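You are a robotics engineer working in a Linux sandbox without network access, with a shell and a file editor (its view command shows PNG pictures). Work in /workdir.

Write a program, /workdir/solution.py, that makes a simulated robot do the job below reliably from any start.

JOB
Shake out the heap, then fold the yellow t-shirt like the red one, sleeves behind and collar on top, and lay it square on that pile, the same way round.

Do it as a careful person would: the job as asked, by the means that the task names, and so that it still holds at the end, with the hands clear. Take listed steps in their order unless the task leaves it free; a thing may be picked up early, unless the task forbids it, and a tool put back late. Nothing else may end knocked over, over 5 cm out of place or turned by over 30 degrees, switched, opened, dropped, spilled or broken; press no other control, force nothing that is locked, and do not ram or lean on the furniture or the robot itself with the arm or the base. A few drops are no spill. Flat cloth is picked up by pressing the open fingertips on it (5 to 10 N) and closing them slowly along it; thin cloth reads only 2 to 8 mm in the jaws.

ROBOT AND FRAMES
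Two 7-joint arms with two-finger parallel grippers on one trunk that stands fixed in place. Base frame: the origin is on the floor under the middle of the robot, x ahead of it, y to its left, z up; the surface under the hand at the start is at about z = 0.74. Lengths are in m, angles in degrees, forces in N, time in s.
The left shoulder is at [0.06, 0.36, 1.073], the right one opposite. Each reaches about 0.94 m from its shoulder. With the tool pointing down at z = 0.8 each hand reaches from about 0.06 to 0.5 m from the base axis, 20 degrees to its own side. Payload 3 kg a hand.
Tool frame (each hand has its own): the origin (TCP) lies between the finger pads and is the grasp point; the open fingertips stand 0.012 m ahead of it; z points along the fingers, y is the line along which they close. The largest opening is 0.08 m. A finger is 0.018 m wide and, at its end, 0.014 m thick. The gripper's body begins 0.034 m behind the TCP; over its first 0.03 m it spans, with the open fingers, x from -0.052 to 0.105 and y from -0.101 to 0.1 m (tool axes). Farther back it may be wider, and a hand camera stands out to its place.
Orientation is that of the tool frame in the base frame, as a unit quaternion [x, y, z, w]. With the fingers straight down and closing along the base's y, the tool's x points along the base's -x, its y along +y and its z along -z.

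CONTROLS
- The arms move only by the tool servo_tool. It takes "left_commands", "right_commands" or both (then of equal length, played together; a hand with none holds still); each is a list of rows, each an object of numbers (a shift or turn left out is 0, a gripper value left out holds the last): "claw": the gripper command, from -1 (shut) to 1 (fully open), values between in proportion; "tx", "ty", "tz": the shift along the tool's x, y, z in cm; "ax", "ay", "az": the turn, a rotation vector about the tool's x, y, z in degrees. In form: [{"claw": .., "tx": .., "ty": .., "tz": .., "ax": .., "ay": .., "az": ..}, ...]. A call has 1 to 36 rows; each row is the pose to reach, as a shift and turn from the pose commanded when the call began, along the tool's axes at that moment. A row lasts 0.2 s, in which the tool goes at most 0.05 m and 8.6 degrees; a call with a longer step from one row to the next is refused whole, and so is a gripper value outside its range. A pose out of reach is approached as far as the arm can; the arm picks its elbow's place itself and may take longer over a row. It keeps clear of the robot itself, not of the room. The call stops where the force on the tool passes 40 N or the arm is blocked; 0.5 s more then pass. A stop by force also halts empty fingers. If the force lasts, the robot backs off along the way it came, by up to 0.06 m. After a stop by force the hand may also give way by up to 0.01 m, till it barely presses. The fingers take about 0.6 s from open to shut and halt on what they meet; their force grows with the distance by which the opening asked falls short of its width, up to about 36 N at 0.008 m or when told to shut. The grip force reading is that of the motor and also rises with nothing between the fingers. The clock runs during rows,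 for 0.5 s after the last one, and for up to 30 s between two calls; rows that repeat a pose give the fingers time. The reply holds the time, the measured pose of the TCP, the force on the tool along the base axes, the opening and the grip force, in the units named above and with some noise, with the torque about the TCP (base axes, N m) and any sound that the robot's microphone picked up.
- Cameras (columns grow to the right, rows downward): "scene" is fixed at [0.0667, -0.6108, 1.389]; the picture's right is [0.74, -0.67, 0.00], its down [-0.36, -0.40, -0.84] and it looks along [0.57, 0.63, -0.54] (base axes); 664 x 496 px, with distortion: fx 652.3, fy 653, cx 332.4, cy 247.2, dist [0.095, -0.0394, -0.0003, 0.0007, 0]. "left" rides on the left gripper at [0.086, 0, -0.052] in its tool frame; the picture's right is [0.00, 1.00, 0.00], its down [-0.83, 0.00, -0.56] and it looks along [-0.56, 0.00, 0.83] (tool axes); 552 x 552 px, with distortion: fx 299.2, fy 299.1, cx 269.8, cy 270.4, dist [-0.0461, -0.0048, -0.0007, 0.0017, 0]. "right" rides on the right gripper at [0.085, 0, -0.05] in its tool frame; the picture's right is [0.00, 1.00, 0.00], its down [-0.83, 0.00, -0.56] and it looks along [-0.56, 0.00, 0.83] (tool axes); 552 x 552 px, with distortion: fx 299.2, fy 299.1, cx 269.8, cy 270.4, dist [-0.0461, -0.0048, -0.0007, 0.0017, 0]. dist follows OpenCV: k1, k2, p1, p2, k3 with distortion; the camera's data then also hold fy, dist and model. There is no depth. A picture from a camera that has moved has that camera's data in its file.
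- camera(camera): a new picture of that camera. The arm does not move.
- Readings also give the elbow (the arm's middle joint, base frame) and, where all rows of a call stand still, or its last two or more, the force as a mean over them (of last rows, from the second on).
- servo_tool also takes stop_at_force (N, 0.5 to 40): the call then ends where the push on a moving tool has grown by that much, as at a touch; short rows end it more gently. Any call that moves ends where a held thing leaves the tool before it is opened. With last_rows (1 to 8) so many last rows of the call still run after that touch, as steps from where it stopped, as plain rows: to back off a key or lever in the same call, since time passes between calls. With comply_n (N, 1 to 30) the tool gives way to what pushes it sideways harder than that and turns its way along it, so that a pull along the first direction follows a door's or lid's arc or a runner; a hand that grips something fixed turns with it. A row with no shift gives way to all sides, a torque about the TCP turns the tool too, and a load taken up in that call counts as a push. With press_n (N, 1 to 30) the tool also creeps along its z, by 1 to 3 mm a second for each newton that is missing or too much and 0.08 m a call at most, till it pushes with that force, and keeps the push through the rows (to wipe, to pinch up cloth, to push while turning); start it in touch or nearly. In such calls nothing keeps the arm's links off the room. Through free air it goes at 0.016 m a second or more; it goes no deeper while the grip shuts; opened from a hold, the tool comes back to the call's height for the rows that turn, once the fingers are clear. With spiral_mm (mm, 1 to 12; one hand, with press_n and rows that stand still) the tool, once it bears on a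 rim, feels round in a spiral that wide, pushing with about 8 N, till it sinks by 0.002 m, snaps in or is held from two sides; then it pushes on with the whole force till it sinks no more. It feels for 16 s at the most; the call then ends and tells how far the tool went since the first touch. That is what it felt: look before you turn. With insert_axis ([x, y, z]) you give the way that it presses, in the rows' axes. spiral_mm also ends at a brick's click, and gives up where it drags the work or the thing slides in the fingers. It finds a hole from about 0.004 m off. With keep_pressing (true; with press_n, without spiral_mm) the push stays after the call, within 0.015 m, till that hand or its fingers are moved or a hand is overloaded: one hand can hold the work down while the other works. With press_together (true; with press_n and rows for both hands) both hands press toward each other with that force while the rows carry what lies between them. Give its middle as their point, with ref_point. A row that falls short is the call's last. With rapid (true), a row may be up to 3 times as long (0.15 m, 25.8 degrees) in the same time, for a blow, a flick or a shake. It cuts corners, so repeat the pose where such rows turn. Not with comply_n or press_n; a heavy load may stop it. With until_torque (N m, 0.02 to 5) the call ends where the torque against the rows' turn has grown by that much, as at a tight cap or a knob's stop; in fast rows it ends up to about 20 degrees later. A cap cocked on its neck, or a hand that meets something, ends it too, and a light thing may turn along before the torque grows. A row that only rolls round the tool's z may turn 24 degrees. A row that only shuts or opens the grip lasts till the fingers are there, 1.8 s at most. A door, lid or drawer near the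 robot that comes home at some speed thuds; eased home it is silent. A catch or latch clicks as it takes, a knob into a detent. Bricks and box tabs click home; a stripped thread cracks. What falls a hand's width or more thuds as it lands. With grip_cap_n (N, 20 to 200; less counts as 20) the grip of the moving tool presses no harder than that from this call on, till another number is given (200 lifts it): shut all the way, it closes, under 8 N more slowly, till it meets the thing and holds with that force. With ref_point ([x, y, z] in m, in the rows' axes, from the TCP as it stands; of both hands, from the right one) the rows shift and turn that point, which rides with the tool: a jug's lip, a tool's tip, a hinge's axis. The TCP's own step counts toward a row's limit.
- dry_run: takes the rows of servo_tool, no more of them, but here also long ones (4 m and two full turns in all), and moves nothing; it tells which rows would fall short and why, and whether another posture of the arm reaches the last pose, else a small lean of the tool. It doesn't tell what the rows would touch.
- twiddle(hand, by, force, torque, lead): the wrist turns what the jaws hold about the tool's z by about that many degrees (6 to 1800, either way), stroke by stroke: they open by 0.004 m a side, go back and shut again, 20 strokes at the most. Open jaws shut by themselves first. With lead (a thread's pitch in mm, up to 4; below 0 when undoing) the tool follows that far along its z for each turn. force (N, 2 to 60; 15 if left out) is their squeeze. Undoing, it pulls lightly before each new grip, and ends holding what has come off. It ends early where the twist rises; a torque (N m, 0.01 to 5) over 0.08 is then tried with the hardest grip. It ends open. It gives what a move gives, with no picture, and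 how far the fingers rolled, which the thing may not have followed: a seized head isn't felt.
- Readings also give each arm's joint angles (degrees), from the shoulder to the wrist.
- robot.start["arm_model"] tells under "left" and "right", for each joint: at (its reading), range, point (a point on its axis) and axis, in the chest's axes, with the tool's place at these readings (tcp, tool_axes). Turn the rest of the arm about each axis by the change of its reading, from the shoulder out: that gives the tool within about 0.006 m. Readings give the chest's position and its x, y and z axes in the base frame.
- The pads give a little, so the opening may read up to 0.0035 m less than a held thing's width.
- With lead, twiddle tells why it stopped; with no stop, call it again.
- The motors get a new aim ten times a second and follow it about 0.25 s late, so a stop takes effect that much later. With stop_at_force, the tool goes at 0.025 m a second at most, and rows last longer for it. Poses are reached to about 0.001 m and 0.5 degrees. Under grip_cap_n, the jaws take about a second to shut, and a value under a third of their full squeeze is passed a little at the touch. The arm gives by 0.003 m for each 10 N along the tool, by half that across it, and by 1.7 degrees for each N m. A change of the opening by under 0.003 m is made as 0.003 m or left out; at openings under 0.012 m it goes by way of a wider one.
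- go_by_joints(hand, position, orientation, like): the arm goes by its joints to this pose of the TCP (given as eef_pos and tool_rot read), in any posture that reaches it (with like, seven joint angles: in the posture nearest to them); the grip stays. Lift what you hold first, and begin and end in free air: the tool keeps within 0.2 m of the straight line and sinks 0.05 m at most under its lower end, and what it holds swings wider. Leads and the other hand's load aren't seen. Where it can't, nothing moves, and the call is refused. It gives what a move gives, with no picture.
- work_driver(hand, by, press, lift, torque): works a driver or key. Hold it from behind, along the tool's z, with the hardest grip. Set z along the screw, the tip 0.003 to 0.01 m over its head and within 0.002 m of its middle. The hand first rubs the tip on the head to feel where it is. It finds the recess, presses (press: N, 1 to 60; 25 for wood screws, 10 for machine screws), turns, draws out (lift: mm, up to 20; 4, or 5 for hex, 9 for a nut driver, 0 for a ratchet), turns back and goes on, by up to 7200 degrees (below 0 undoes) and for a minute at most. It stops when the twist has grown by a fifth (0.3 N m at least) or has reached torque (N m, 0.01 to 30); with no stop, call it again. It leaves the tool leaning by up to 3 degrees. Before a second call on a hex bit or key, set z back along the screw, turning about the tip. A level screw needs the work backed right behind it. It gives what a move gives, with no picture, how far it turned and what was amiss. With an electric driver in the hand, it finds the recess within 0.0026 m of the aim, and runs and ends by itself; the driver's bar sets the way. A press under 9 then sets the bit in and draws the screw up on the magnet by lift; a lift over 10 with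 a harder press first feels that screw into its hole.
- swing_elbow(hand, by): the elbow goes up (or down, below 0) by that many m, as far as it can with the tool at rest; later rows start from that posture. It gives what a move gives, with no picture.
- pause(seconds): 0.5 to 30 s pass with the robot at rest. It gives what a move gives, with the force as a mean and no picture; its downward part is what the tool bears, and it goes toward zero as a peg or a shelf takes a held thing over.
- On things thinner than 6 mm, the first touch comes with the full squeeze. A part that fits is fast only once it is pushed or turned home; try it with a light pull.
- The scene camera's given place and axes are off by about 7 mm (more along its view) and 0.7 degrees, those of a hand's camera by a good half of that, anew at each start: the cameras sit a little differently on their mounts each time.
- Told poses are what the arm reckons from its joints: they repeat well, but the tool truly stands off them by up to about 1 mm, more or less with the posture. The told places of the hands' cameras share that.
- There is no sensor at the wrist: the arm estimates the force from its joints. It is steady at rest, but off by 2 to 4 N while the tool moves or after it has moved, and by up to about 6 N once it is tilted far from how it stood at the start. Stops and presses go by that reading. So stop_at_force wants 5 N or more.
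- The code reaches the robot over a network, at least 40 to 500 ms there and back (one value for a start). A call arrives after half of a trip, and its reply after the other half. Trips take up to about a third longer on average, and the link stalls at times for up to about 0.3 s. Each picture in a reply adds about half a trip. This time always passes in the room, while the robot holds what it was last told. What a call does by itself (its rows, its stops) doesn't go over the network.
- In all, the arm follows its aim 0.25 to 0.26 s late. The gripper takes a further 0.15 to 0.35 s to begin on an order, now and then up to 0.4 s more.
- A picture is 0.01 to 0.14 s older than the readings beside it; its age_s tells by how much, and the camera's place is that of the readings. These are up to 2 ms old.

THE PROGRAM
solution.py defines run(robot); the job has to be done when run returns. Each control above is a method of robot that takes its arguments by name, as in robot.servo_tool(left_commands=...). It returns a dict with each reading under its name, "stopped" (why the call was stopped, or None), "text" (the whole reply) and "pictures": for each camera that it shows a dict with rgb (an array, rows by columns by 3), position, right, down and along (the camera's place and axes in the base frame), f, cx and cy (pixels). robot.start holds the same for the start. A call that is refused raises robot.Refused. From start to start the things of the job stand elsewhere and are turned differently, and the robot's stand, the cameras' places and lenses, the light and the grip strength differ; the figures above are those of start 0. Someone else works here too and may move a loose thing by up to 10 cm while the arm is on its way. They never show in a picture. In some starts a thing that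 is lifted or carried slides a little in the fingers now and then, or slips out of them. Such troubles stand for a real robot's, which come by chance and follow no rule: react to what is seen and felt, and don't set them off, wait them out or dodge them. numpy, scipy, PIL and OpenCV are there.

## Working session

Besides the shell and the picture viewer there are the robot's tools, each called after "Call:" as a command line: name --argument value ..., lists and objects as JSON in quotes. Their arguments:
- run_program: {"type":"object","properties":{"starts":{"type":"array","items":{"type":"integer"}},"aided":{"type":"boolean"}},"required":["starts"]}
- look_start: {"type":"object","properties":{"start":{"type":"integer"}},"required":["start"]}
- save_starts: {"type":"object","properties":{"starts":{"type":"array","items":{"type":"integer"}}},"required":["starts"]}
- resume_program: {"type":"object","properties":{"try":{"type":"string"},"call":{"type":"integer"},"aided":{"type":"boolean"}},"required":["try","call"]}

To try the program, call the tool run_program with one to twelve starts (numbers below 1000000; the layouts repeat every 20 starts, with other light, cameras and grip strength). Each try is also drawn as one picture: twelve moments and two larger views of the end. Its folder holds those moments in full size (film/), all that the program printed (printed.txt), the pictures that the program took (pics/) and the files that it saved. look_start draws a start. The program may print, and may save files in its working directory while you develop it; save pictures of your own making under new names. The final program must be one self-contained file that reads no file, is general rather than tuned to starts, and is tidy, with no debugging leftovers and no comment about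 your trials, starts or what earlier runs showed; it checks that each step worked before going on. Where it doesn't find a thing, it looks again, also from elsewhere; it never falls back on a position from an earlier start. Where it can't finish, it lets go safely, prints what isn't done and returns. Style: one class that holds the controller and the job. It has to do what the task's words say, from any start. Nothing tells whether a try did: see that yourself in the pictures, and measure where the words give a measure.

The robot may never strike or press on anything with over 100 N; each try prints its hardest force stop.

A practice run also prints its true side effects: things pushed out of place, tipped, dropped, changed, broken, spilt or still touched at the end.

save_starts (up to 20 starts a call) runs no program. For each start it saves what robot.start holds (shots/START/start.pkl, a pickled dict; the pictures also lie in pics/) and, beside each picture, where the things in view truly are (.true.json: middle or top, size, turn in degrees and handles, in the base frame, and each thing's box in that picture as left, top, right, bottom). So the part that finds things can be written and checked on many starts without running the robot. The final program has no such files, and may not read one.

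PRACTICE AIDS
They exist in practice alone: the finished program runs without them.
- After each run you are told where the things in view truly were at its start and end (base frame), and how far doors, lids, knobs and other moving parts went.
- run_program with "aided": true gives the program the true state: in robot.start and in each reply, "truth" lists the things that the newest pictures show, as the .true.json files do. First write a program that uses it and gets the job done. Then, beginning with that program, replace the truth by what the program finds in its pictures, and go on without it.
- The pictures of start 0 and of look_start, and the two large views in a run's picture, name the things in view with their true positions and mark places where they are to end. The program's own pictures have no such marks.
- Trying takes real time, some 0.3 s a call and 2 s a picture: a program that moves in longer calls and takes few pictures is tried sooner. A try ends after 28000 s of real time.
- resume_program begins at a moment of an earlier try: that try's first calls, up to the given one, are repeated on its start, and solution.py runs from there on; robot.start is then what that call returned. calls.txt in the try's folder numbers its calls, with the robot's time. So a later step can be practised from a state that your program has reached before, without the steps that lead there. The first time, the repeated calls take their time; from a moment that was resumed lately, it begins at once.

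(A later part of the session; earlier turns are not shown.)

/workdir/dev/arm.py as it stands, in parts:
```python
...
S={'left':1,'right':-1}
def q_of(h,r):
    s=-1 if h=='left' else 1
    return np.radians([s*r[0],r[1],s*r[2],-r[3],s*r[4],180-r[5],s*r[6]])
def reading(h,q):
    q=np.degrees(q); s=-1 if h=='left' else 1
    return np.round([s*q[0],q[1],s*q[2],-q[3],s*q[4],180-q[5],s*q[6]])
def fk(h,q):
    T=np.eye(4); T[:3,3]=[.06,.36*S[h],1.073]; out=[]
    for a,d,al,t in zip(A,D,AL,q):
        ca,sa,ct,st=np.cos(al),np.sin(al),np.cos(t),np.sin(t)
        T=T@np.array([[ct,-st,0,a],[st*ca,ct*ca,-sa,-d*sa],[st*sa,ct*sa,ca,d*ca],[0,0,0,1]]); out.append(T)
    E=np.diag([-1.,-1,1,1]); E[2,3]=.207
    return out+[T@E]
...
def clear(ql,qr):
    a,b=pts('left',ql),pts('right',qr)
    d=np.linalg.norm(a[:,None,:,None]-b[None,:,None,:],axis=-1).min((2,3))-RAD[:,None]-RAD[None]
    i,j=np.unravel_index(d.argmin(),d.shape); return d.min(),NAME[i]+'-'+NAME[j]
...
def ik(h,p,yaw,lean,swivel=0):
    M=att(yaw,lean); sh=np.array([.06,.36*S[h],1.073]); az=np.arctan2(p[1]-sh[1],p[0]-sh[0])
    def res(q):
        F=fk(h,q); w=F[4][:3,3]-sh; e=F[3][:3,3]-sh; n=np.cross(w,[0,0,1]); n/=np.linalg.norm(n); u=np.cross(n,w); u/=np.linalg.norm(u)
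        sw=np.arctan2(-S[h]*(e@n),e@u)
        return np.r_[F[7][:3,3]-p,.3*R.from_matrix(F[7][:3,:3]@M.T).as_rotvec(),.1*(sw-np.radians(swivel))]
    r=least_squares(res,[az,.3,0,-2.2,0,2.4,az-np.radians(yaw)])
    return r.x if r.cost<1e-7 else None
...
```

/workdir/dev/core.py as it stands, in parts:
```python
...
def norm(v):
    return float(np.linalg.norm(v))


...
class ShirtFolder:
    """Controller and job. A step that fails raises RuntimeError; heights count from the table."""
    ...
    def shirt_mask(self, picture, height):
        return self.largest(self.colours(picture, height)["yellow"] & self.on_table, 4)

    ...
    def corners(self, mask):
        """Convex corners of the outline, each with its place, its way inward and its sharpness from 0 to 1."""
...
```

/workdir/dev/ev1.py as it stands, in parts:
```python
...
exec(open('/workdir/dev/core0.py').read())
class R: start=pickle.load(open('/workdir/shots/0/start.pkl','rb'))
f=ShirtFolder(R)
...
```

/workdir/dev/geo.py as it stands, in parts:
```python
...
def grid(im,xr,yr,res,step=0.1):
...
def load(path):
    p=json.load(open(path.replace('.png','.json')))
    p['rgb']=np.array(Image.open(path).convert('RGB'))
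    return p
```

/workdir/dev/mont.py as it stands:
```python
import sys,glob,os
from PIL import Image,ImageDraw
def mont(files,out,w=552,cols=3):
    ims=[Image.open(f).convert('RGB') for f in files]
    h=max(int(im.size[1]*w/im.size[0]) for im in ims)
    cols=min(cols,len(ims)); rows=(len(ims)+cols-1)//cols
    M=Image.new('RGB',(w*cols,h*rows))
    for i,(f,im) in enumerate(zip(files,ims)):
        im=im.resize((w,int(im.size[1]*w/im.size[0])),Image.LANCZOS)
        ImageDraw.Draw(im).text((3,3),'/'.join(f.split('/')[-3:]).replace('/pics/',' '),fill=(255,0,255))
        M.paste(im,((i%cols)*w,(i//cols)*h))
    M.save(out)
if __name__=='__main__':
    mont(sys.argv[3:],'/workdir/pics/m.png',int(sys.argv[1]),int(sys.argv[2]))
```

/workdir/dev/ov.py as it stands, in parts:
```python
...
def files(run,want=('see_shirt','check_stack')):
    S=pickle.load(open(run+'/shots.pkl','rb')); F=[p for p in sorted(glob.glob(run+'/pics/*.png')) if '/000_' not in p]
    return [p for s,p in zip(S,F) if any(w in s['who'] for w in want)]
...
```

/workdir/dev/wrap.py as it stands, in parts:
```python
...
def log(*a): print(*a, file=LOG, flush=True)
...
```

```bash
cd /workdir; cat > /tmp/sw.py <<'E'
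import sys; sys.path.insert(0,'/workdir/dev')
from arm import *
for x in (.30,.36,.42,.62,.75):
  for ll,lr in ((0,0),(11,11),(18,18),(25,25),(20,0),(0,20),(25,11),(11,25)):
    o=[]
    for sl,sr in ((0,0),(-12,0),(0,-12),(-12,-12),(15,0),(0,15)):
        a=ik('left',[x,.07,.757],-90,(0,-ll),sl); b=ik('right',[x,-.07,.757],90,(0,lr),sr)
        o.append('%.3f %-11s'%clear(a,b) if a is not None and b is not None else 'x'*17)
        if sl==sr==0 and a is not None and b is not None: j=f"j5 {reading('left',a)[4]:.0f} {reading('right',b)[4]:.0f} j6 {reading('left',a)[5]:.0f}"
    print(x,ll,lr,*o,j)
E
python3 /tmp/sw.py; grep -h 'arm' runs/020_start{20,21,23,34,37}/log.txt | grep STOP | sed 's/.*STOP//' | cut -c1-110
```

```text
0.3 0 0 0.044 l7-l7       0.044 l7-l7       0.018 l7-bulge    -0.037 l6-bulge    0.044 l7-l7       0.044 l7-l7       j5 -0 -0 j6 3
0.3 11 11 0.096 l7-l7       0.096 l7-l7       0.096 l7-l7       0.096 l7-l7       0.096 l7-l7       0.083 l7-bulge    j5 -64 -64 j6 -10
0.3 18 18 0.114 hand-hand   0.108 l6-l7       0.060 l7-bulge    0.004 l6-bulge    0.114 hand-hand   0.114 hand-hand   j5 -46 -46 j6 -21
0.3 25 25 0.129 hand-hand   0.129 hand-hand   0.114 l7-bulge    0.051 l6-bulge    0.129 hand-hand   0.129 hand-hand   j5 -45 -45 j6 -31
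0.3 20 0 0.091 l7-l7       0.091 l7-l7       0.065 l7-bulge    0.065 l7-bulge    0.091 l7-l7       0.091 l7-l7       j5 -45 -0 j6 -24
0.3 0 20 0.091 l7-l7       0.091 l7-l7       0.091 l7-l7       0.091 l7-l7       0.091 l7-l7       0.091 l7-l7       j5 -0 -45 j6 3
0.3 25 11 0.114 hand-hand   0.101 l6-l7       0.114 hand-hand   0.101 l6-l7       0.114 hand-hand   0.114 hand-hand   j5 -45 -64 j6 -31
0.3 11 25 0.114 hand-hand   0.114 hand-hand   0.068 l7-bulge    0.068 l7-bulge    0.114 hand-hand   0.114 hand-hand   j5 -64 -45 j6 -10
0.36 0 0 0.044 l7-l7       0.044 l7-l7       0.022 l7-bulge    -0.031 l6-bulge    0.044 l7-l7       0.044 l7-l7       j5 0 0 j6 8
0.36 11 11 xxxxxxxxxxxxxxxxx xxxxxxxxxxxxxxxxx xxxxxxxxxxxxxxxxx -0.029 l6-bulge    xxxxxxxxxxxxxxxxx xxxxxxxxxxxxxxxxx j5 0 0 j6 8
0.36 18 18 0.114 hand-hand   0.113 l6-l7       0.061 l7-bulge    0.006 l6-bulge    0.114 hand-hand   0.114 hand-hand   j5 -92 -92 j6 -16
0.36 25 25 0.129 hand-hand   0.129 hand-hand   0.129 hand-hand   0.129 hand-hand   0.129 hand-hand   0.129 hand-hand   j5 -67 -67 j6 -25
0.36 20 0 0.091 l7-l7       0.058 l6-l7       0.069 l7-bulge    -0.014 l6-bulge    0.091 l7-l7       0.091 l7-l7       j5 -79 0 j6 -19
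0.36 0 20 0.091 l7-l7       0.091 l7-l7       -0.000 l7-bulge    -0.000 l7-bulge    0.091 l7-l7       0.091 l7-l7       j5 0 -79 j6 8
0.36 25 11 xxxxxxxxxxxxxxxxx xxxxxxxxxxxxxxxxx 0.065 l7-bulge    0.065 l7-bulge    xxxxxxxxxxxxxxxxx 0.114 hand-hand   j5 0 -79 j6 8
0.36 11 25 xxxxxxxxxxxxxxxxx 0.114 hand-hand   xxxxxxxxxxxxxxxxx 0.114 hand-hand   0.114 hand-hand   xxxxxxxxxxxxxxxxx j5 0 -79 j6 8
0.42 0 0 0.044 l7-l7       0.039 l6-bulge    0.022 l6-bulge    -0.024 l6-bulge    0.044 l7-l7       0.044 l7-l7       j5 0 -0 j6 12
0.42 11 11 -0.001 l6-bulge    -0.017 l6-bulge    -0.006 l6-bulge    -0.023 l6-bulge    0.045 l7-bulge    0.096 l7-l7       j5 56 56 j6 9
0.42 18 18 0.012 l6-bulge    0.008 l6-bulge    0.013 l6-bulge    0.010 l6-bulge    xxxxxxxxxxxxxxxxx xxxxxxxxxxxxxxxxx j5 79 79 j6 13
0.42 25 25 0.129 hand-hand   0.129 hand-hand   0.111 l7-bulge    0.053 l6-bulge    xxxxxxxxxxxxxxxxx xxxxxxxxxxxxxxxxx j5 -100 -100 j6 -24
0.42 20 0 0.055 l6-bulge    0.055 l6-bulge    -0.008 l6-bulge    -0.009 l6-bulge    xxxxxxxxxxxxxxxxx 0.066 l6-l7       j5 84 -0 j6 15
0.42 0 20 0.002 l7-bulge    0.002 l7-bulge    0.001 l7-bulge    0.001 l7-bulge    0.002 l7-bulge    xxxxxxxxxxxxxxxxx j5 0 84 j6 12
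0.42 25 11 0.086 l7-bulge    0.007 l6-bulge    0.071 l7-bulge    -0.005 l6-bulge    xxxxxxxxxxxxxxxxx 0.114 hand-hand   j5 -100 56 j6 -24
0.42 11 25 0.114 hand-hand   0.114 hand-hand   0.062 l6-bulge    0.046 l6-bulge    0.114 hand-hand   xxxxxxxxxxxxxxxxx j5 56 -100 j6 9
0.62 0 0 0.043 l6-bulge    0.021 l6-bulge    0.014 l6-bulge    -0.008 l6-bulge    0.044 l7-l7       0.044 l7-l7       j5 -0 -0 j6 31
0.62 11 11 0.049 l6-bulge    0.030 l6-bulge    0.031 l6-bulge    0.012 l6-bulge    0.079 l7-bulge    0.092 l6-bulge    j5 23 23 j6 26
0.62 18 18 0.058 l6-bulge    0.045 l6-bulge    0.051 l6-bulge    0.037 l6-bulge    0.090 l6-bulge    0.090 l6-bulge    j5 39 39 j6 26
0.62 25 25 0.082 l6-bulge    0.074 l6-bulge    0.081 l6-bulge    0.072 l6-bulge    0.106 l6-bulge    0.095 l6-bulge    j5 54 54 j6 28
0.62 20 0 0.055 l6-bulge    0.045 l6-bulge    0.025 l6-bulge    0.015 l6-bulge    0.082 l6-bulge    0.091 l6-bulge    j5 44 -0 j6 26
0.62 0 20 0.037 l7-bulge    0.031 l6-bulge    0.023 l7-bulge    0.023 l7-bulge    0.037 l7-bulge    0.077 l6-bulge    j5 -0 44 j6 31
0.62 25 11 0.059 l6-bulge    0.053 l6-bulge    0.040 l6-bulge    0.032 l6-bulge    0.080 l6-bulge    0.104 l6-bulge    j5 54 23 j6 28
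0.62 11 25 0.075 l6-bulge    0.056 l6-bulge    0.073 l7-bulge    0.056 l6-bulge    0.080 l7-bulge    0.086 l6-bulge    j5 23 54 j6 26
0.75 0 0 0.026 l6-bulge    0.015 l6-bulge    0.011 l6-bulge    -0.000 l6-bulge    0.040 l6-bulge    0.044 l7-l7       j5 0 0 j6 49
0.75 11 11 0.062 l6-bulge    0.051 l6-bulge    0.049 l6-bulge    0.038 l6-bulge    0.078 l6-bulge    0.082 l6-bulge    j5 15 15 j6 43
0.75 18 18 0.085 l6-bulge    0.075 l6-bulge    0.076 l6-bulge    0.066 l6-bulge    0.102 l6-bulge    0.103 l6-bulge    j5 26 26 j6 41
0.75 25 25 0.112 l6-bulge    0.104 l6-bulge    0.107 l6-bulge    0.099 l6-bulge    0.127 l6-bulge    0.125 l6-bulge    j5 37 37 j6 42
0.75 20 0 0.060 l6-bulge    0.051 l6-bulge    0.045 l6-bulge    0.036 l6-bulge    0.075 l6-bulge    0.078 l6-bulge    j5 29 0 j6 41
0.75 0 20 0.057 l6-bulge    0.046 l6-bulge    0.046 l7-bulge    0.039 l6-bulge    0.059 l7-bulge    0.074 l6-bulge    j5 0 29 j6 49
0.75 25 11 0.084 l6-bulge    0.077 l6-bulge    0.072 l6-bulge    0.064 l6-bulge    0.099 l6-bulge    0.105 l6-bulge    j5 37 15 j6 42
0.75 11 25 0.090 l6-bulge    0.079 l6-bulge    0.085 l6-bulge    0.074 l6-bulge    0.100 l7-bulge    0.102 l6-bulge    j5 15 37 j6 43
 stopped in row 9 (right hand): the arm was blocked (forearm on the other arm); the commanded pose is now the 
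 stopped in row 8 (left hand): the arm was blocked (forearm on the other arm); the commanded pose is now the m
 stopped in row 14 (right hand): the arm was blocked (forearm on the other arm); the commanded pose is now the
 stopped in row 9 (right hand): the arm was blocked (forearm on the other arm); the commanded pose is now the 
 stopped in row 8 (left hand): the arm was blocked (arm near the other arm); the commanded pose is now the mea
 stopped in row 2 (right hand): the arm was blocked; the commanded pose is now the measured one
 stopped in row 15 (right hand): the arm was blocked (forearm on the other arm); the commanded pose is now the
 stopped in row 1 (left hand): the arm was blocked (forearm on the other arm); the commanded pose is now the m
```

```bash
cd /workdir; cat >> dev/arm.py <<'E'
def swivel(h,q):
    F=fk(h,q); sh=np.array([.06,.36*S[h],1.073]); w=F[4][:3,3]-sh; e=F[3][:3,3]-sh; n=np.cross(w,[0,0,1]); n/=np.linalg.norm(n); u=np.cross(n,w); u/=np.linalg.norm(u)
    return np.degrees(np.arctan2(-S[h]*(e@n),e@u))
def jac(h,q):
    F=fk(h,q); p=F[7][:3,3]
    return np.array([np.r_[np.cross(T[:3,2],p-T[:3,3]),T[:3,2]] for T in F[:7]]).T,F[7]
def servo(h,q,p,M,bias=0,q0=None,it=2):
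    for _ in range(it):
        J,T=jac(h,q); e=np.r_[p-T[:3,3],R.from_matrix(M@T[:3,:3].T).as_rotvec()]
        P=J.T@np.linalg.inv(J@J.T+1e-5*np.eye(6)); q=q+P@e
        if bias: q=q+(np.eye(7)-P@J)@(bias*(q0-q))
    return q
E
cat > /tmp/sw.py <<'E'
import sys,re,glob; sys.path.insert(0,'/workdir/dev')
from arm import *
from scipy.spatial.transform import Slerp
L=[]
for l in open(glob.glob('/workdir/runs/021_*/log.txt')[0]):
    if l.startswith('##'):
        v=[eval(x) for x in re.findall(r'\[[^\]]*\]',l)]; L.append((l[3:12],dict(left=q_of('left',v[0]),right=q_of('right',v[2]))))
for (n0,a),(n1,b) in zip(L,L[1:]):
    o=[]
    for h in a:
        T0,T1=fk(h,a[h])[7],fk(h,b[h])[7]; sl=Slerp([0,1],R.from_matrix([T0[:3,:3],T1[:3,:3]])); q=a[h]
        for t in np.linspace(0,1,40): q=servo(h,q,T0[:3,3]*(1-t)+T1[:3,3]*t,sl(t).as_matrix())
        o.append(f"{h} sw {swivel(h,a[h]):4.0f} -> {swivel(h,b[h]):4.0f} model {swivel(h,q):4.0f}  j1 {np.degrees(b[h][0]):4.0f}/{np.degrees(q[0]):4.0f} |")
    print(n1,*o)
E
python3 /tmp/sw.py
```

```text
look True left sw   -0 ->   33 model   33  j1  -28/ -28 | right sw    0 ->    3 model    3  j1   -1/  -3 |
L hem Tru left sw   33 ->  -13 model  -13  j1  -47/ -47 | right sw    3 ->    2 model    3  j1  -11/  -9 |
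R hem Tru left sw  -13 ->   32 model   33  j1  -28/ -28 | right sw    2 ->   11 model   11  j1   14/  14 |
look True left sw   32 ->   32 model   32  j1  -28/ -28 | right sw   11 ->    5 model    6  j1   10/   9 |
L hem Tru left sw   32 ->  -13 model  -13  j1  -47/ -47 | right sw    5 ->    6 model    7  j1   -5/  -3 |
R hem Tru left sw  -13 ->   33 model   33  j1  -29/ -29 | right sw    6 ->    8 model    8  j1   18/  19 |
look True left sw   33 ->   33 model   33  j1  -28/ -28 | right sw    8 ->    4 model    4  j1   15/  14 |
wide True left sw   33 ->   16 model   16  j1  -66/ -66 | right sw    4 ->   -5 model   -4  j1   29/  31 |
near True left sw   16 ->    1 model   -7  j1  -44/-100 | right sw   -5 ->    2 model    2  j1   36/  35 |
far True  left sw    1 ->    2 model   -4  j1  -21/ -29 | right sw    2 ->   -1 model   -1  j1   24/  24 |
far close left sw    2 ->   26 model    2  j1    6/ -23 | right sw   -1 ->   -0 model   -1  j1   26/  26 |
far True  left sw   26 ->   25 model   25  j1    9/   9 | right sw   -0 ->   -0 model   -1  j1   24/  24 |
near True left sw   25 ->    9 model    7  j1   41/  42 | right sw   -0 ->   -0 model   -0  j1   38/  44 |
near clos left sw    9 ->    7 model    7  j1   15/  15 | right sw   -0 ->    2 model    2  j1   40/  40 |
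wide True left sw    7 ->   37 model   33  j1   92/  95 | right sw    2 ->   -6 model   -7  j1   27/  25 |
look True left sw   37 ->   55 model   55  j1  132/ 132 | right sw   -6 ->    5 model    5  j1   11/  10 |
wide True left sw   55 ->   37 model   37  j1   92/  92 | right sw    5 ->   -7 model   -5  j1   25/  28 |
swung Tru left sw   37 ->    8 model   36  j1  127/  92 | right sw   -7 ->   -7 model   -7  j1   25/  25 |
near True left sw    8 ->   20 model   -2  j1   33/ 107 | right sw   -7 ->    2 model    2  j1   31/  31 |
far True  left sw   20 ->   41 model   41  j1   21/  21 | right sw    2 ->    1 model    1  j1   23/  23 |
far close left sw   41 ->   41 model   42  j1   18/  18 | right sw    1 ->    1 model    1  j1   24/  24 |
far True  left sw   41 ->   41 model   41  j1   22/  22 | right sw    1 ->    1 model    1  j1   21/  22 |
near True left sw   41 ->   15 model   16  j1   42/  42 | right sw    1 ->   -0 model   -0  j1   36/  41 |
near clos left sw   15 ->   10 model   11  j1   18/  18 | right sw   -0 ->    2 model    2  j1   37/  37 |
wide True left sw   10 ->   43 model   42  j1   88/  89 | right sw    2 ->   -7 model   -8  j1   25/  23 |
look True left sw   43 ->   61 model   61  j1  128/ 128 | right sw   -7 ->    6 model    6  j1    9/   7 |
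```

```bash
cd /workdir; cat dev/mock.py; grep -v 'CAM' runs/020_start28/log.txt | cut -c1-250 | sed -n 1,40p; echo; grep -v 'CAM' runs/020_start25/log.txt | cut -c1-330 | tail -22
```

```text
"""Kinematic stand-in: checks row limits and reach, shows a fixed top-view texture."""
import sys,pickle,numpy as np,cv2,os
sys.path.insert(0,'/workdir/dev')
import geo
from scipy.spatial.transform import Rotation as R
class Refused(Exception): pass
class Mock:
    Refused=Refused
    def __init__(s,start=0,texture=None):
        s.start=pickle.load(open(f'/workdir/shots/{start}/start.pkl','rb')); s.t=0
        s.p={h:np.array(s.start[h+'_eef_pos']) for h in('left','right')}; s.R={h:R.from_quat(s.start[h+'_tool_rot']) for h in s.p}; s.g={h:0.08 for h in s.p}
        s.tex=geo.ortho(geo.load(texture or '/workdir/runs/005_start3/pics/041_left.png'),0.745,(0.0,1.2),(-1.0,0.6),0.001)
        s.worst=0; s.close=9
    def rep(s,stopped=None,text=''):
        d=dict(stopped=stopped,text=text,time=round(s.t,1),pictures={})
        for h in s.p: d.update({h+'_eef_pos':s.p[h].tolist(),h+'_tool_rot':s.R[h].as_quat().tolist(),h+'_finger_gap':s.g[h],h+'_contact_force':[0,0,0]})
        return d
    def servo_tool(s,**k):
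        hs=[h for h in s.p if h+'_commands' in k]; p0={h:s.p[h].copy() for h in hs}; R0={h:s.R[h] for h in hs}
        n=len(k[hs[0]+'_commands']); assert 1<=n<=36 and all(len(k[h+'_commands'])==n for h in hs)
        f=3 if k.get('rapid') else 1; assert not(k.get('rapid') and 'press_n' in k)
        for i in range(n):
            for h in hs:
                r=k[h+'_commands'][i]
                p=p0[h]+R0[h].apply([r.get(a,0)/100 for a in('tx','ty','tz')]); Q=R0[h]*R.from_rotvec([r.get(a,0) for a in('ax','ay','az')],degrees=True)
                if np.linalg.norm(p-s.p[h])>0.0501*f or np.degrees((s.R[h].inv()*Q).magnitude())>8.6*f: raise Refused(f'long row {i} {p-s.p[h]} {np.degrees((s.R[h].inv()*Q).magnitude())}')
                ax=Q.apply([0,0,1]); arm=p-0.207*ax-[0.06,0.36 if h=='left' else -0.36,1.073]; al=arm@ax
                st=np.hypot(al,np.linalg.norm(arm-al*ax)-0.088); s.worst=max(s.worst,st)
                if st>0.718: print('OUT OF REACH',h,p.round(3),round(st,3)); return s.rep(None,'out of reach')
                s.p[h]=p; s.R[h]=Q
                if 'claw' in r: assert -1<=r['claw']<=1; s.g[h]=max(0.003,(r['claw']+1)*0.04)
            s.t+=0.2; s.close=min(s.close,np.linalg.norm(s.p['left']-s.p['right']))
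            if 'stop_at_force' in k and len(hs)==2 and np.linalg.norm(s.p['left']-s.p['right'])>0.4: return s.rep('force')
        if 'press_n' in k:
            for h in hs: s.p[h][2]=0.756
        s.t+=0.7
        return s.rep()
    def pause(s,seconds): s.t+=seconds; return s.rep()
    def camera(s,camera):
        h=camera if camera in s.R else "left"; Q=s.R[h]
        pic=dict(position=s.p[h]+Q.apply([0.086,0,-0.052]),right=Q.apply([0,1,0]),down=Q.apply([-0.8257,0,-0.5642]),along=Q.apply([-0.5642,0,0.8257]),f=299.2,fy=299.2,cx=270,cy=270,dist=np.zeros(5))
        u,v=np.meshgrid(np.arange(552.),np.arange(552.))
        d=pic['along']+((u-270)/299.2)[...,None]*pic['right']+((v-270)/299.2)[...,None]*pic['down']
        P=pic['position']+d*((0.745-pic['position'][2])/np.minimum(d[...,2],-1e-3))[...,None]
        pic['rgb']=cv2.remap(s.tex,((0.6-P[...,1])*1000).astype('f4'),((1.2-P[...,0])*1000).astype('f4'),cv2.INTER_LINEAR)
        return dict(stopped=None,text='',pictures={camera:pic},truth=[dict(name="red",centre=[0.483,-0.275,0.77],yaw=-90)])
if __name__=='__main__':
    os.makedirs('/tmp/mock',exist_ok=True); os.chdir('/tmp/mock')
    ns={}; exec(compile(open('/workdir/solution.py').read(),'solution.py','exec'),ns)
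    m=Mock(int(sys.argv[1]) if len(sys.argv)>1 else 3,sys.argv[2] if len(sys.argv)>2 else None); ns['run'](m); print('time',m.t,'worst stretch',m.worst,'closest',m.close)
1 look/survey t=2.8 r=3 L[0.401,0.44,1.1] F[-0.8,0.5,0.3] g80.0 R[0.52,-0.1,1.23] F[-0.8,1.8,1.5] g80.0 
  = survey  [0.270,0.840,0.218]
3 look/see_pile t=5.4 r=8 L[0.4,0.44,1.1] F[-0.4,0.1,-0.2] g80.0 R[0.44,-0.467,1.101] F[-1.1,2.4,0.6] g80.0 
  = oblong  {centre=[0.414,-0.595] heading=11.517 length=0.204 widths=[0.16,0.162,0.162,0.162,0.164,0.166,0.166,0.166,0.166,0.166,0.166,0.167,0.167,0.167,0.167]}
5 look/see_pile t=7.8 r=14 L[0.399,0.44,1.1] F[-0.9,-0.3,-0.1] g80.0 R[0.414,-0.596,1.101] F[-1.8,3.2,0.0] g80.0 
  = oblong  {centre=[0.413,-0.6] heading=11.516 length=0.205 widths=[0.16,0.162,0.162,0.163,0.164,0.166,0.166,0.167,0.167,0.168,0.167,0.168,0.169,0.169,0.169]}
7 look/see_shirt/lay_flat t=10.9 r=19 L[0.4,0.44,1.1] F[-0.8,1.1,-1.0] g80.0 R[0.51,-0.056,1.229] F[-2.6,1.8,1.9] g80.0 
  = flat_shirt  None
  = find_hem  None
9 pinch/spread/lay_flat t=14.5 r=33 L[0.431,-0.097,0.77] F[-1.7,-0.5,1.1] g40.0 R[0.558,-0.238,0.769] F[-0.8,1.9,2.6] g40.0 
  = agreement [left,yellow] 0.820
11 pinch/spread/lay_flat t=18.9 r=120 L[0.431,-0.098,0.756] F[-1.9,1.1,7.9] g3.0 R[0.558,-0.238,0.757] F[-1.9,1.5,6.4] g0.0 
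12 let_go/pinch/spread t=21.3 r=164 L[0.431,-0.096,0.858] F[-0.2,0.6,0.2] g33.9 R[0.557,-0.239,0.875] F[-1.6,2.6,0.8] g33.9  left hand out of reach, approached as far as the arm can: row 8 (row 8: the arm would meet the other arm; short by 0.013 m an
  = spread [inward] None
13 look/see_shirt/lay_flat t=24.9 r=174 L[0.398,0.438,1.102] F[0.1,0.1,1.1] g80.0 R[0.508,-0.057,1.23] F[-1.8,2.8,0.9] g80.0 
  = flat_shirt  None
  = find_hem  None
15 pinch/spread/lay_flat t=28.3 r=186 L[0.433,-0.1,0.772] F[-1.6,0.8,0.8] g40.0 R[0.549,-0.237,0.77] F[-0.3,3.6,1.9] g40.0 
  = agreement [left,yellow] 0.815
17 pinch/spread/lay_flat t=33.2 r=263 L[0.433,-0.101,0.756] F[-3.0,0.3,9.0] g2.9 R[0.549,-0.237,0.758] F[-3.8,0.4,8.2] g3.2 
18 spread/lay_flat t=36.2 r=309 L[0.435,-0.099,0.824] F[-0.2,-0.7,-0.2] g2.9 R[0.548,-0.234,0.858] F[-1.6,1.1,0.7] g3.0  left hand out of reach, approached as far as the arm can: row 2 (row 2: the arm would meet the other arm; short by 0.032 m and 0.
19 put_down/spread/lay_flat t=38.8 r=340 L[0.47,-0.099,0.82] F[0.2,-0.2,-1.3] g2.9 R[0.548,-0.217,0.82] F[-2.5,0.5,0.2] g3.0 
20 let_go/put_down/spread t=41.3 r=364 L[0.47,-0.098,0.94] F[0.4,0.2,-1.2] g33.9 R[0.549,-0.218,0.94] F[-0.1,2.7,0.8] g34.1 
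  = spread [inward] None
21 look/see_shirt/lay_flat t=45.6 r=373 L[0.4,0.44,1.098] F[-2.0,2.1,0.0] g80.0 R[0.51,-0.056,1.23] F[0.0,1.1,0.8] g80.0 
  = flat_shirt  None
  = find_hem  None
23 pinch/spread/lay_flat t=48.7 r=380 L[0.457,-0.045,0.864] F[1.8,4.2,-2.7] g40.0 R[0.596,-0.241,0.865] F[0.4,-0.3,-0.9] g40.0 STOP stopped in row 9 (left hand): the arm was blocked (arm near the other arm); the commanded pose is now the measured one
  ! spread a move was cut short
24 look/see_shirt/lay_flat t=51.9 r=383 L[0.399,0.44,1.101] F[-0.4,0.9,-1.7] g80.0 R[0.507,-0.055,1.232] F[-0.3,2.2,1.5] g80.0 
  = flat_shirt  None
  = find_hem  None
26 pinch/spread/lay_flat t=55.0 r=392 L[0.4,0.44,1.1] F[-0.6,-0.1,-0.8] g80.0 R[0.47,-0.068,0.771] F[-1.9,3.1,1.7] g40.0 
  = agreement [right,yellow] 0.604
28 pinch/spread/lay_flat t=56.9 r=408 R[0.47,-0.068,0.87] F[-1.6,0.5,1.3] g40.0 
  = spread [inward] None
29 look/see_shirt/lay_flat t=59.1 r=414 L[0.4,0.44,1.1] F[-0.6,-0.8,-0.2] g80.0 R[0.51,-0.057,1.23] F[-2.2,1.6,1.0] g80.0 
  = flat_shirt  None
  = find_hem  None
31 pinch/spread/lay_flat t=62.1 r=424 L[0.4,0.44,1.1] F[-0.6,-0.4,0.0] g80.0 R[0.468,-0.064,0.77] F[-2.4,1.1,1.6] g40.0 

110 look/see_shirt/lay_flat t=256.5 r=2585 L[0.4,0.44,1.1] F[-0.2,-0.2,-0.7] g80.0 R[0.499,-0.039,1.23] F[-2.7,-0.5,1.8] g80.0 
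  = flat_shirt  None
  = find_hem  [{at=[0.564,-0.196] sharp=0.648},{at=[0.62,0.112] sharp=0.618}]
112 pinch/spread/lay_flat t=259.3 r=2592 L[0.603,0.1,0.771] F[-0.5,-0.1,0.7] g40.0 R[0.551,-0.177,0.769] F[-1.1,1.0,1.2] g40.0 
  = agreement [left,yellow] 0.939
114 pinch/spread/lay_flat t=263.4 r=2627 L[0.603,0.1,0.754] F[-1.4,0.7,7.2] g3.4 R[0.551,-0.177,0.754] F[-1.4,-1.4,7.0] g0.0 
115 let_go/pinch/spread t=265.7 r=2647 L[0.603,0.1,0.871] F[-0.6,-2.0,-0.5] g34.4 R[0.551,-0.178,0.871] F[-1.2,-0.9,0.6] g34.1 
  = spread [outward] None
116 look/see_shirt/lay_flat t=268.5 r=2651 L[0.399,0.441,1.1] F[0.3,-1.2,0.8] g80.0 R[0.499,-0.04,1.231] F[-0.9,0.4,0.6] g80.0 
  = flat_shirt  None
  = find_hem  [{at=[0.57,-0.196] sharp=0.648},{at=[0.618,0.114] sharp=0.585}]
118 pinch/spread/lay_flat t=271.4 r=2656 L[0.602,0.102,0.771] F[0.2,-0.3,-0.6] g40.0 R[0.558,-0.18,0.77] F[-1.9,0.1,2.2] g40.0 
  = agreement [left,yellow] 0.936
120 pinch/spread/lay_flat t=275.4 r=2689 L[0.602,0.101,0.754] F[-2.6,1.0,8.4] g5.9 R[0.558,-0.179,0.756] F[0.5,-0.9,2.6] g0.0 
121 let_go/pinch/spread t=277.7 r=2712 L[0.601,0.101,0.87] F[1.1,-0.4,0.6] g34.1 R[0.558,-0.18,0.875] F[-0.9,0.4,0.2] g34.1 
  = spread [outward] None
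122 look/see_shirt/lay_flat t=280.6 r=2715 L[0.401,0.442,1.099] F[0.8,-0.1,-0.1] g80.0 R[0.498,-0.04,1.23] F[0.1,-0.9,0.8] g79.4 
  = flat_shirt  None
  = find_hem  [{at=[0.572,-0.196] sharp=0.648},{at=[0.616,0.118] sharp=0.677}]
124 pinch/spread/lay_flat t=285.4 r=2724 L[0.355,0.241,0.77] F[0.8,-0.3,0.8] g40.0 R[0.399,-0.44,1.1] F[-2.3,-0.4,0.3] g79.4 
  = agreement [left,yellow] 0.865
126 pinch/spread/lay_flat t=290.0 r=2757 L[0.355,0.242,0.754] F[1.0,-0.5,7.6] g3.7 
```

```bash
cd /workdir; python3 - <<'E'
import re,glob
rows=[]
for f in sorted(glob.glob('runs/020_*/log.txt')):
    L=open(f).read().split('\n'); prev=None
    for i,l in enumerate(L):
        if re.match(r'\d+ pinch/',l) and 'agreement' in L[i-1]:
            H=re.findall(r'([LR])\[([^\]]*)\] F\[([^\]]*)\] g([\d.]+)',l)
            if H and float(H[0][3])<35 and eval(H[0][1])[2]<0.8:
                rows.append((f[14:16],l.split()[0],l.split()[1][6:],[(h,eval(p)[2],eval(F)[2],float(g)) for h,p,F,g in H],'STOP' in l))
for r in rows:
    print(r[0],r[1],r[2][-10:],' '.join(f"{h} z{z:.3f} F{F:.0f} g{g}" for h,z,F,g in r[3]),'STOP'*r[4], 'MISS' if min(x[3] for x in r[3])<1.2 else '') if min(x[3] for x in r[3])<2.1 or r[4] else None
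import numpy as np
G=np.array([x[3] for r in rows for x in r[3] if not r[4]]); print(len(G),(G<1.2).sum(),np.histogram(G,[0,1.2,2.1,2.7,3.4,4.1,5,7,10,40])[0])
E
```

```text
20 61 old_across L z0.757 F1 g25.2 R z0.762 F1 g29.8 STOP 
20 67 old_across L z0.757 F8 g1.9 R z0.758 F7 g0.0  MISS
20 73 old_across L z0.758 F2 g33.1 R z0.758 F2 g31.0 STOP 
21 61 old_across L z0.762 F-0 g0.0 R z0.757 F2 g4.8 STOP MISS
22 38 fold_sides R z0.754 F7 g2.0  
22 47 fold_sides L z0.755 F-0 g1.6 STOP 
23 63 old_across L z0.758 F2 g23.2 R z0.759 F1 g27.8 STOP 
25 21 d/lay_flat L z0.754 F8 g6.2 R z0.755 F6 g0.0  MISS
25 108 d/lay_flat L z0.754 F7 g4.7 R z0.755 F9 g0.9  MISS
25 114 d/lay_flat L z0.754 F7 g3.4 R z0.754 F7 g0.0  MISS
25 120 d/lay_flat L z0.754 F8 g5.9 R z0.756 F3 g0.0  MISS
28 11 d/lay_flat L z0.756 F8 g3.0 R z0.757 F6 g0.0  MISS
30 31 d/lay_flat L z0.753 F7 g2.7 R z0.757 F8 g1.3  
30 48 d/lay_flat R z0.756 F6 g0.0  MISS
30 54 d/lay_flat R z0.755 F8 g0.0  MISS
30 60 d/lay_flat R z0.757 F1 g0.0  MISS
30 75 d/lay_flat L z0.754 F8 g4.5 R z0.753 F2 g0.5  MISS
30 101 d/lay_flat L z0.753 F8 g3.0 R z0.756 F8 g1.3  
30 123 d/lay_flat L z0.753 F7 g3.2 R z0.756 F2 g0.0  MISS
30 129 d/lay_flat L z0.753 F8 g3.5 R z0.758 F2 g0.0  MISS
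37 38 fold_sides R z0.754 F8 g0.0  MISS
37 67 old_across L z0.758 F4 g3.7 R z0.758 F4 g4.1 STOP 
149 13 [13  4 17 30 37 23 17  8  0]
```

```bash
cd /workdir; cat dev/geo.py | head -30; cat > dev/off.py <<'E'
"""Offline helpers: a controller without a robot and the pictures of a run."""
import sys,glob,pickle,numpy as np
from PIL import Image
sys.path.insert(0,'/workdir/dev')
from core import *
class _R: start=pickle.load(open('/workdir/shots/0/start.pkl','rb'))
def ctl(near=.26,left=.3):
    f=ShirtFolder(_R); x,y=f.grid[...,0],f.grid[...,1]; f.near=near; f.far=near+.57; f.on_table=(x>near-.07)&(x<near+.6)&(y<left+.03); return f
def shots(run):
    run='/workdir/runs/'+run.replace('_','_start')
    S=pickle.load(open(run+'/shots.pkl','rb')); F=[p for p in sorted(glob.glob(run+'/pics/*.png')) if '/000_' not in p]
    for s,p in zip(S,F):
        s['file']=p; s['pic']={k:(np.array(v) if isinstance(v,list) else v) for k,v in s['pic'].items()}; s['pic']['rgb']=np.array(Image.open(p).convert('RGB'))
        s['shirt']=next((o for o in s['truth'] or [] if 'yellow' in o['name']),None)
    return S
E
cat > /tmp/e.py <<'E'
import sys; sys.path.insert(0,'/workdir/dev')
from off import *
f=ctl()
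for st in (20,21,22,23,25,27,30,34,37):
    for s in shots(f'020_{st}'):
        if 'see_shirt' in s['who'] and 'lay_flat' in s['who'] and s['shirt']['lies_open']>.75:
            m=f.shirt_mask(s['pic'],.005); C=f.corners(m); T=np.array(s['shirt']['own_corners'])[:2]
            print(st,s['n'],*[(1000*(min((c['at'] for c in C),key=lambda a:norm(a-t[:2]))-t[:2])).round() for t in T[np.argsort(-T[:,1])]], T[np.argsort(-T[:,1])].tolist())
E
python3 /tmp/e.py
```

```text
import numpy as np, cv2, pickle, json
from PIL import Image
def project(p, P):
    P=np.asarray(P,float)
    d=P-np.asarray(p['position'])
    x=d@np.asarray(p['right']); y=d@np.asarray(p['down']); z=d@np.asarray(p['along'])
    z=np.where(z>1e-3,z,np.nan)
    x=x/z;y=y/z
    k1,k2,p1,p2,k3=p.get('dist',[0]*5)
    r2=x*x+y*y
    s=1+k1*r2+k2*r2*r2+k3*r2**3
    xd=x*s+2*p1*x*y+p2*(r2+2*x*x); yd=y*s+p1*(r2+2*y*y)+2*p2*x*y
    u=p['f']*xd+p['cx']; v=p.get('fy',p['f'])*yd+p['cy']
    bad=~(r2<2.5)
    return np.where(bad,-1,u),np.where(bad,-1,v)
def ortho(p,z=0.74,xr=(0.1,1.0),yr=(-0.9,0.6),res=0.001):
    xs=np.arange(xr[1],xr[0],-res); ys=np.arange(yr[1],yr[0],-res)
    X,Y=np.meshgrid(xs,ys,indexing='ij')
    u,v=project(p,np.stack([X,Y,np.full_like(X,z)],-1))
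    return cv2.remap(p['rgb'],u.astype('f4'),v.astype('f4'),cv2.INTER_CUBIC)
def grid(im,xr,yr,res,step=0.1):
    im=im.copy()
    for x in np.arange(np.ceil(xr[0]/step)*step,xr[1],step):
        r=int(round((xr[1]-x)/res)); cv2.line(im,(0,r),(im.shape[1],r),(255,255,255),1) if False else None
        cv2.putText(im,f'{x:.1f}',(2,r+4),0,0.4,(255,255,255),1)
        for y in np.arange(np.ceil(yr[0]/step)*step,yr[1],step):
            c=int(round((yr[1]-y)/res)); cv2.drawMarker(im,(c,r),(255,255,255),cv2.MARKER_CROSS,5)
    for y in np.arange(np.ceil(yr[0]/step)*step,yr[1],step):
        c=int(round((yr[1]-y)/res)); cv2.putText(im,f'{y:.1f}',(c-12,12),0,0.4,(255,255,255),1)
    return im
20 26 [2. 2.] [0. 4.] [[0.734, 0.15, 0.745], [0.73, -0.172, 0.741]]
21 26 [ 2. 14.] [-1. 10.] [[0.742, 0.154, 0.742], [0.749, -0.172, 0.743]]
22 26 [ 2. -2.] [ 1. -2.] [[0.702, 0.168, 0.751], [0.707, -0.142, 0.742]]
23 28 [ 6. -2.] [7. 5.] [[0.704, 0.168, 0.744], [0.713, -0.147, 0.746]]
25 34 [-1. -6.] [-7.  0.] [[0.705, 0.146, 0.75], [0.689, -0.166, 0.748]]
25 67 [0. 1.] [-3. -4.] [[0.698, 0.161, 0.745], [0.699, -0.152, 0.742]]
27 35 [ 8. -1.] [3. 0.] [[0.762, 0.063, 0.745], [0.751, -0.246, 0.743]]
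27 57 [9. 7.] [11.  3.] [[0.767, 0.069, 0.757], [0.761, -0.237, 0.757]]
30 26 [11.  3.] [12.  8.] [[0.701, 0.171, 0.746], [0.698, -0.156, 0.75]]
30 88 [-95. -56.] [ 16. -10.] [[0.401, -0.136, 0.756], [0.43, -0.244, 0.742]]
30 108 [11. 11.] [6. 2.] [[0.707, 0.107, 0.753], [0.682, -0.184, 0.742]]
34 28 [6. 3.] [0. 0.] [[0.702, 0.157, 0.744], [0.704, -0.168, 0.743]]
37 26 [-2. -2.] [0. 1.] [[0.798, 0.166, 0.746], [0.792, -0.159, 0.744]]
```

```bash
cd /workdir; for f in runs/020_*/log.txt; do grep -B1 -A0 'pull_taut' $f | grep -v '^--' | python3 -c "
import sys,re
o=[]
for l in sys.stdin:
    H=re.findall(r'([LR])\[([^\]]*)\] F\[([^\]]*)\] g([\d.]+)',l)
    if len(H)==2:
        sp=eval(H[0][1])[1]-eval(H[1][1])[1]; fl,fr=eval(H[0][2])[1],eval(H[1][2])[1]
        o.append(('' if 'pull_taut' in l else '\n  '+l.split()[0]+':')+f' {sp:.3f}({-fl:.1f},{fr:.1f})'+('' if min(float(H[0][3]),float(H[1][3]))>1.2 else 'LOST')+('' if 'STOP' in l or 'pull' not in l else 'end'))
print('$f'[14:16],*o,sep='')
"; done
```

```text
20
  10: 0.200(-0.2,0.2) 0.497(0.8,5.2)
  20: 0.281(-0.3,0.4) 0.327(3.0,5.5)
21
  10: 0.200(-2.6,-0.6) 0.496(1.5,3.5)
  20: 0.282(-1.1,-0.2) 0.322(3.5,2.6)
22
  10: 0.204(0.8,1.1) 0.463(4.4,5.0)
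  20: 0.282(0.8,0.7) 0.320(5.2,4.2)
23
  12: 0.205(-0.6,1.5) 0.504(3.4,4.9)
  22: 0.276(-1.7,0.7) 0.320(2.7,6.5)
25
  12: 0.191(0.6,-1.2) 0.433(4.9,3.6)
  28: 0.275(0.2,-0.2) 0.326(4.6,3.8)
  40: 0.272(1.3,-0.2) 0.311(4.9,4.7)
  51: 0.314(1.0,-1.0) 0.437(5.8,4.9)
  61: 0.275(2.2,-0.4) 0.311(6.0,4.0)
  73: 0.283(1.1,0.7) 0.318(4.9,4.3)
  99: 0.381(0.3,-0.8) 0.490(6.0,4.4)
27
  18: 0.241(0.7,-1.2) 0.438(1.5,2.5) 0.451(3.9,5.7)
  29: 0.280(-0.9,0.8) 0.324(2.8,5.4)
  41: 0.272(0.6,0.2) 0.323(4.3,4.2)
  51: 0.278(-0.4,-1.9) 0.317(2.1,4.0)
28
30
  10: 0.202(0.4,0.3) 0.464(4.1,4.7)
  20: 0.278(-0.0,0.0) 0.335(4.0,4.4)
  32: 0.286(-0.1,0.5) 0.343(4.7,4.9)
  82: 0.326(0.9,-0.4) 0.429(3.9,3.9)
  92: 0.396(-0.2,-0.1) 0.469(4.0,4.3)
  102: 0.270(-0.0,0.2)LOST 0.352(5.6,5.3)LOST
  114: 0.267(0.6,-0.3) 0.328(5.1,5.4)
34
  12: 0.199(-0.5,-0.2) 0.447(4.2,4.2)
  22: 0.285(1.1,0.6) 0.325(4.4,4.7)
35
  28: 0.262(1.4,0.4) 0.410(6.0,3.1)
  38: 0.374(2.3,-0.4) 0.501(3.9,3.0)
  49: 0.409(2.6,-0.1) 0.515(4.6,2.8)
  72: 0.288(-0.5,0.2) 0.391(2.1,1.4)LOST 0.541(1.8,1.4)LOSTend
  84: 0.348(0.9,-1.1) 0.414(3.0,2.8)
  94: 0.259(1.5,0.8) 0.324(5.8,4.4)
  104: 0.269(2.0,1.1) 0.311(6.6,4.1)
37
  10: 0.204(1.3,0.0) 0.453(3.8,4.0)
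  20: 0.272(0.7,0.8) 0.319(3.1,2.9)
39
  12: 0.188(-0.0,-1.4) 0.428(2.9,2.0)
  22: 0.278(0.7,-2.1) 0.315(2.0,0.7) 0.330(3.7,-0.2) 0.343(-0.3,-1.9)LOST 0.538(1.2,-1.0)LOSTend
```

```bash
cd /workdir; grep -h 'passed its limit' runs/020_*/log.txt | cut -c1-200; grep -l 'passed its limit' runs/020_*/log.txt; grep survey runs/020_*/log.txt | grep = | cut -c6-; python3 dev/mont.py 520 3 runs/020_start35/pics/00[1-3]*right.png runs/020_start27/pics/00[1-3]*right.png runs/020_start35/pics/000_scene.png runs/020_start27/pics/000_scene.png runs/020_start25/pics/000_scene.png runs/020_start30/pics/000_scene.png; ls runs/020_start35/pics | head
```

```text
47 pinch/flap/fold_sides t=92.2 r=758 L[0.385,0.208,0.755] F[2.2,0.3,-0.4] g1.6 STOP stopped in row 15 (left hand): the force on the tool passed its limit at 40 N (the readings are from after the stop
81 pinch/spread/lay_flat t=187.7 r=2127 L[0.358,-0.133,0.932] F[0.2,0.1,0.1] g39.7 R[0.741,-0.211,0.94] F[-0.1,0.1,-0.2] g40.0 STOP stopped in row 9 (right hand): the force on the tool passed its limi
84 pinch/spread/lay_flat t=194.4 r=2134 L[0.352,-0.132,0.929] F[0.0,-1.6,-1.9] g39.7 R[0.742,-0.211,0.94] F[-0.1,-1.7,-1.3] g40.0 STOP stopped in row 9 (right hand): the force on the tool passed its l
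40 pinch/spread/lay_flat t=86.5 r=822 L[0.315,-0.133,0.934] F[0.7,-0.7,-1.4] g39.5 R[0.741,-0.188,0.947] F[-4.9,-2.4,0.3] g40.0 STOP stopped in row 10 (right hand): the force on the tool passed its li
43 pinch/spread/lay_flat t=93.0 r=832 L[0.317,-0.132,0.934] F[-1.7,-1.1,-1.0] g39.5 R[0.741,-0.188,0.948] F[-0.6,-0.9,-1.3] g40.0 STOP stopped in row 10 (right hand): the force on the tool passed its 
41 spread/lay_flat t=85.8 r=792 L[0.652,0.218,1.174] F[0.8,-4.0,-3.1] g4.5 R[0.652,-0.264,1.175] F[2.4,5.0,-1.9] g3.9 STOP stopped in row 5 (left hand): the force on the tool passed its limit at 40 N 
52 spread/lay_flat t=110.5 r=1328 L[0.689,0.216,1.154] F[0.0,-4.1,-1.0] g6.3 R[0.69,-0.279,1.152] F[0.3,1.4,0.0] g2.7 STOP stopped in row 6 (left hand): the force on the tool passed its limit at 40 N 
57 pinch/spread/lay_flat t=121.3 r=1496 L[0.632,0.244,0.973] F[-23.9,3.7,4.4] g39.9 R[0.603,-0.244,0.997] F[-0.1,-3.7,-2.7] g39.9 STOP stopped in row 5 (left hand): the force on the tool passed its li
76 spread/lay_flat t=167.1 r=2075 L[0.627,0.238,0.786] F[-0.4,-3.4,-1.7] g0.0 R[0.628,-0.292,0.784] F[-0.1,0.8,-0.6] g2.4 STOP stopped in row 16 (left hand): the force on the tool passed its limit at 
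111 pinch/spread/lay_flat t=245.6 r=2507 L[0.63,0.233,0.963] F[-1.7,-2.6,-2.3] g39.9 R[0.656,-0.169,0.984] F[1.2,-1.1,-1.8] g39.6 STOP stopped in row 6 (left hand): the force on the tool passed its li
112 look/see_shirt/lay_flat t=246.3 r=2508 L[0.63,0.233,0.963] F[-0.9,-0.5,-1.7] g69.6 R[0.656,-0.169,0.986] F[-0.5,0.1,-0.4] g39.6 STOP stopped in row 1 (left hand): the force on the tool passed its 
28 spread/lay_flat t=72.0 r=675 L[0.683,0.231,0.782] F[-2.5,-0.4,-3.0] g3.4 R[0.684,-0.287,0.782] F[2.7,-0.5,-2.4] g0.0 STOP stopped in row 16 (left hand): the force on the tool passed its limit at 40
runs/020_start22/log.txt
runs/020_start25/log.txt
runs/020_start30/log.txt
runs/020_start35/log.txt
runs/020_start39/log.txt
020_start20/log.txt:1 look/survey t=2.3 r=3 L[0.4,0.44,1.1] F[1.8,0.5,-0.8] g79.9 R[0.519,-0.1,1.229] F[-0.3,0.7,2.0] g79.9 
020_start20/log.txt:  = survey  [0.308,0.886,0.270]
020_start21/log.txt:1 look/survey t=2.6 r=3 L[0.4,0.44,1.1] F[-0.5,1.6,-0.7] g80.1 R[0.519,-0.1,1.229] F[0.7,0.0,-0.8] g80.1 
020_start21/log.txt:  = survey  [0.310,0.890,0.328]
020_start22/log.txt:1 look/survey t=2.3 r=4 L[0.4,0.44,1.1] F[0.7,-1.0,-0.7] g80.0 R[0.52,-0.1,1.23] F[-1.8,-0.1,-0.3] g80.0 
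020_start22/log.txt:  = survey  [0.256,0.838,0.312]
020_start23/log.txt:1 look/survey t=2.6 r=3 L[0.4,0.44,1.1] F[-2.4,2.0,-1.0] g80.0 R[0.52,-0.099,1.229] F[-0.1,1.7,0.4] g80.0 
020_start23/log.txt:  = survey  [0.270,0.840,0.260]
020_start25/log.txt:1 look/survey t=2.5 r=4 L[0.4,0.44,1.1] F[1.3,-1.1,-0.6] g80.0 R[0.52,-0.101,1.23] F[-0.7,-2.2,-0.2] g80.0 
020_start25/log.txt:  = survey  [0.260,0.830,0.260]
020_start27/log.txt:1 look/survey t=2.9 r=4 L[0.4,0.439,1.1] F[-1.2,0.8,-2.6] g79.9 R[0.52,-0.1,1.23] F[-0.4,1.6,0.1] g79.9 
020_start27/log.txt:  = survey  [0.316,0.892,0.166]
020_start28/log.txt:1 look/survey t=2.8 r=3 L[0.401,0.44,1.1] F[-0.8,0.5,0.3] g80.0 R[0.52,-0.1,1.23] F[-0.8,1.8,1.5] g80.0 
020_start28/log.txt:  = survey  [0.270,0.840,0.218]
020_start30/log.txt:1 look/survey t=2.3 r=3 L[0.399,0.44,1.1] F[-0.1,-1.2,0.0] g80.0 R[0.519,-0.1,1.23] F[-0.8,-0.3,0.9] g80.0 
020_start30/log.txt:  = survey  [0.264,0.846,0.324]
020_start34/log.txt:1 look/survey t=2.6 r=3 L[0.4,0.441,1.1] F[-1.1,-0.6,0.4] g79.9 R[0.52,-0.1,1.23] F[0.6,0.9,1.0] g79.9 
020_start34/log.txt:  = survey  [0.264,0.842,0.266]
020_start35/log.txt:1 look/survey t=2.8 r=4 L[0.4,0.44,1.1] F[-1.7,-0.6,0.5] g80.1 R[0.52,-0.1,1.23] F[-0.5,-0.5,-0.5] g80.1 
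020_start35/log.txt:  = survey  [0.264,0.836,0.208]
020_start37/log.txt:1 look/survey t=2.5 r=4 L[0.4,0.44,1.1] F[1.2,-0.7,0.8] g79.9 R[0.52,-0.1,1.23] F[-1.6,-0.3,-0.1] g79.9 
020_start37/log.txt:  = survey  [0.358,0.938,0.264]
020_start39/log.txt:1 look/survey t=2.7 r=4 L[0.4,0.44,1.101] F[-0.1,-0.9,-0.4] g80.2 R[0.52,-0.1,1.23] F[-1.5,-4.0,-2.9] g80.2 
020_start39/log.txt:  = survey  [0.306,0.884,0.206]
000_left.json
000_left.png
000_right.json
000_right.png
000_scene.json
000_scene.png
002_right.json
002_right.png
004_right.json
004_right.png
```

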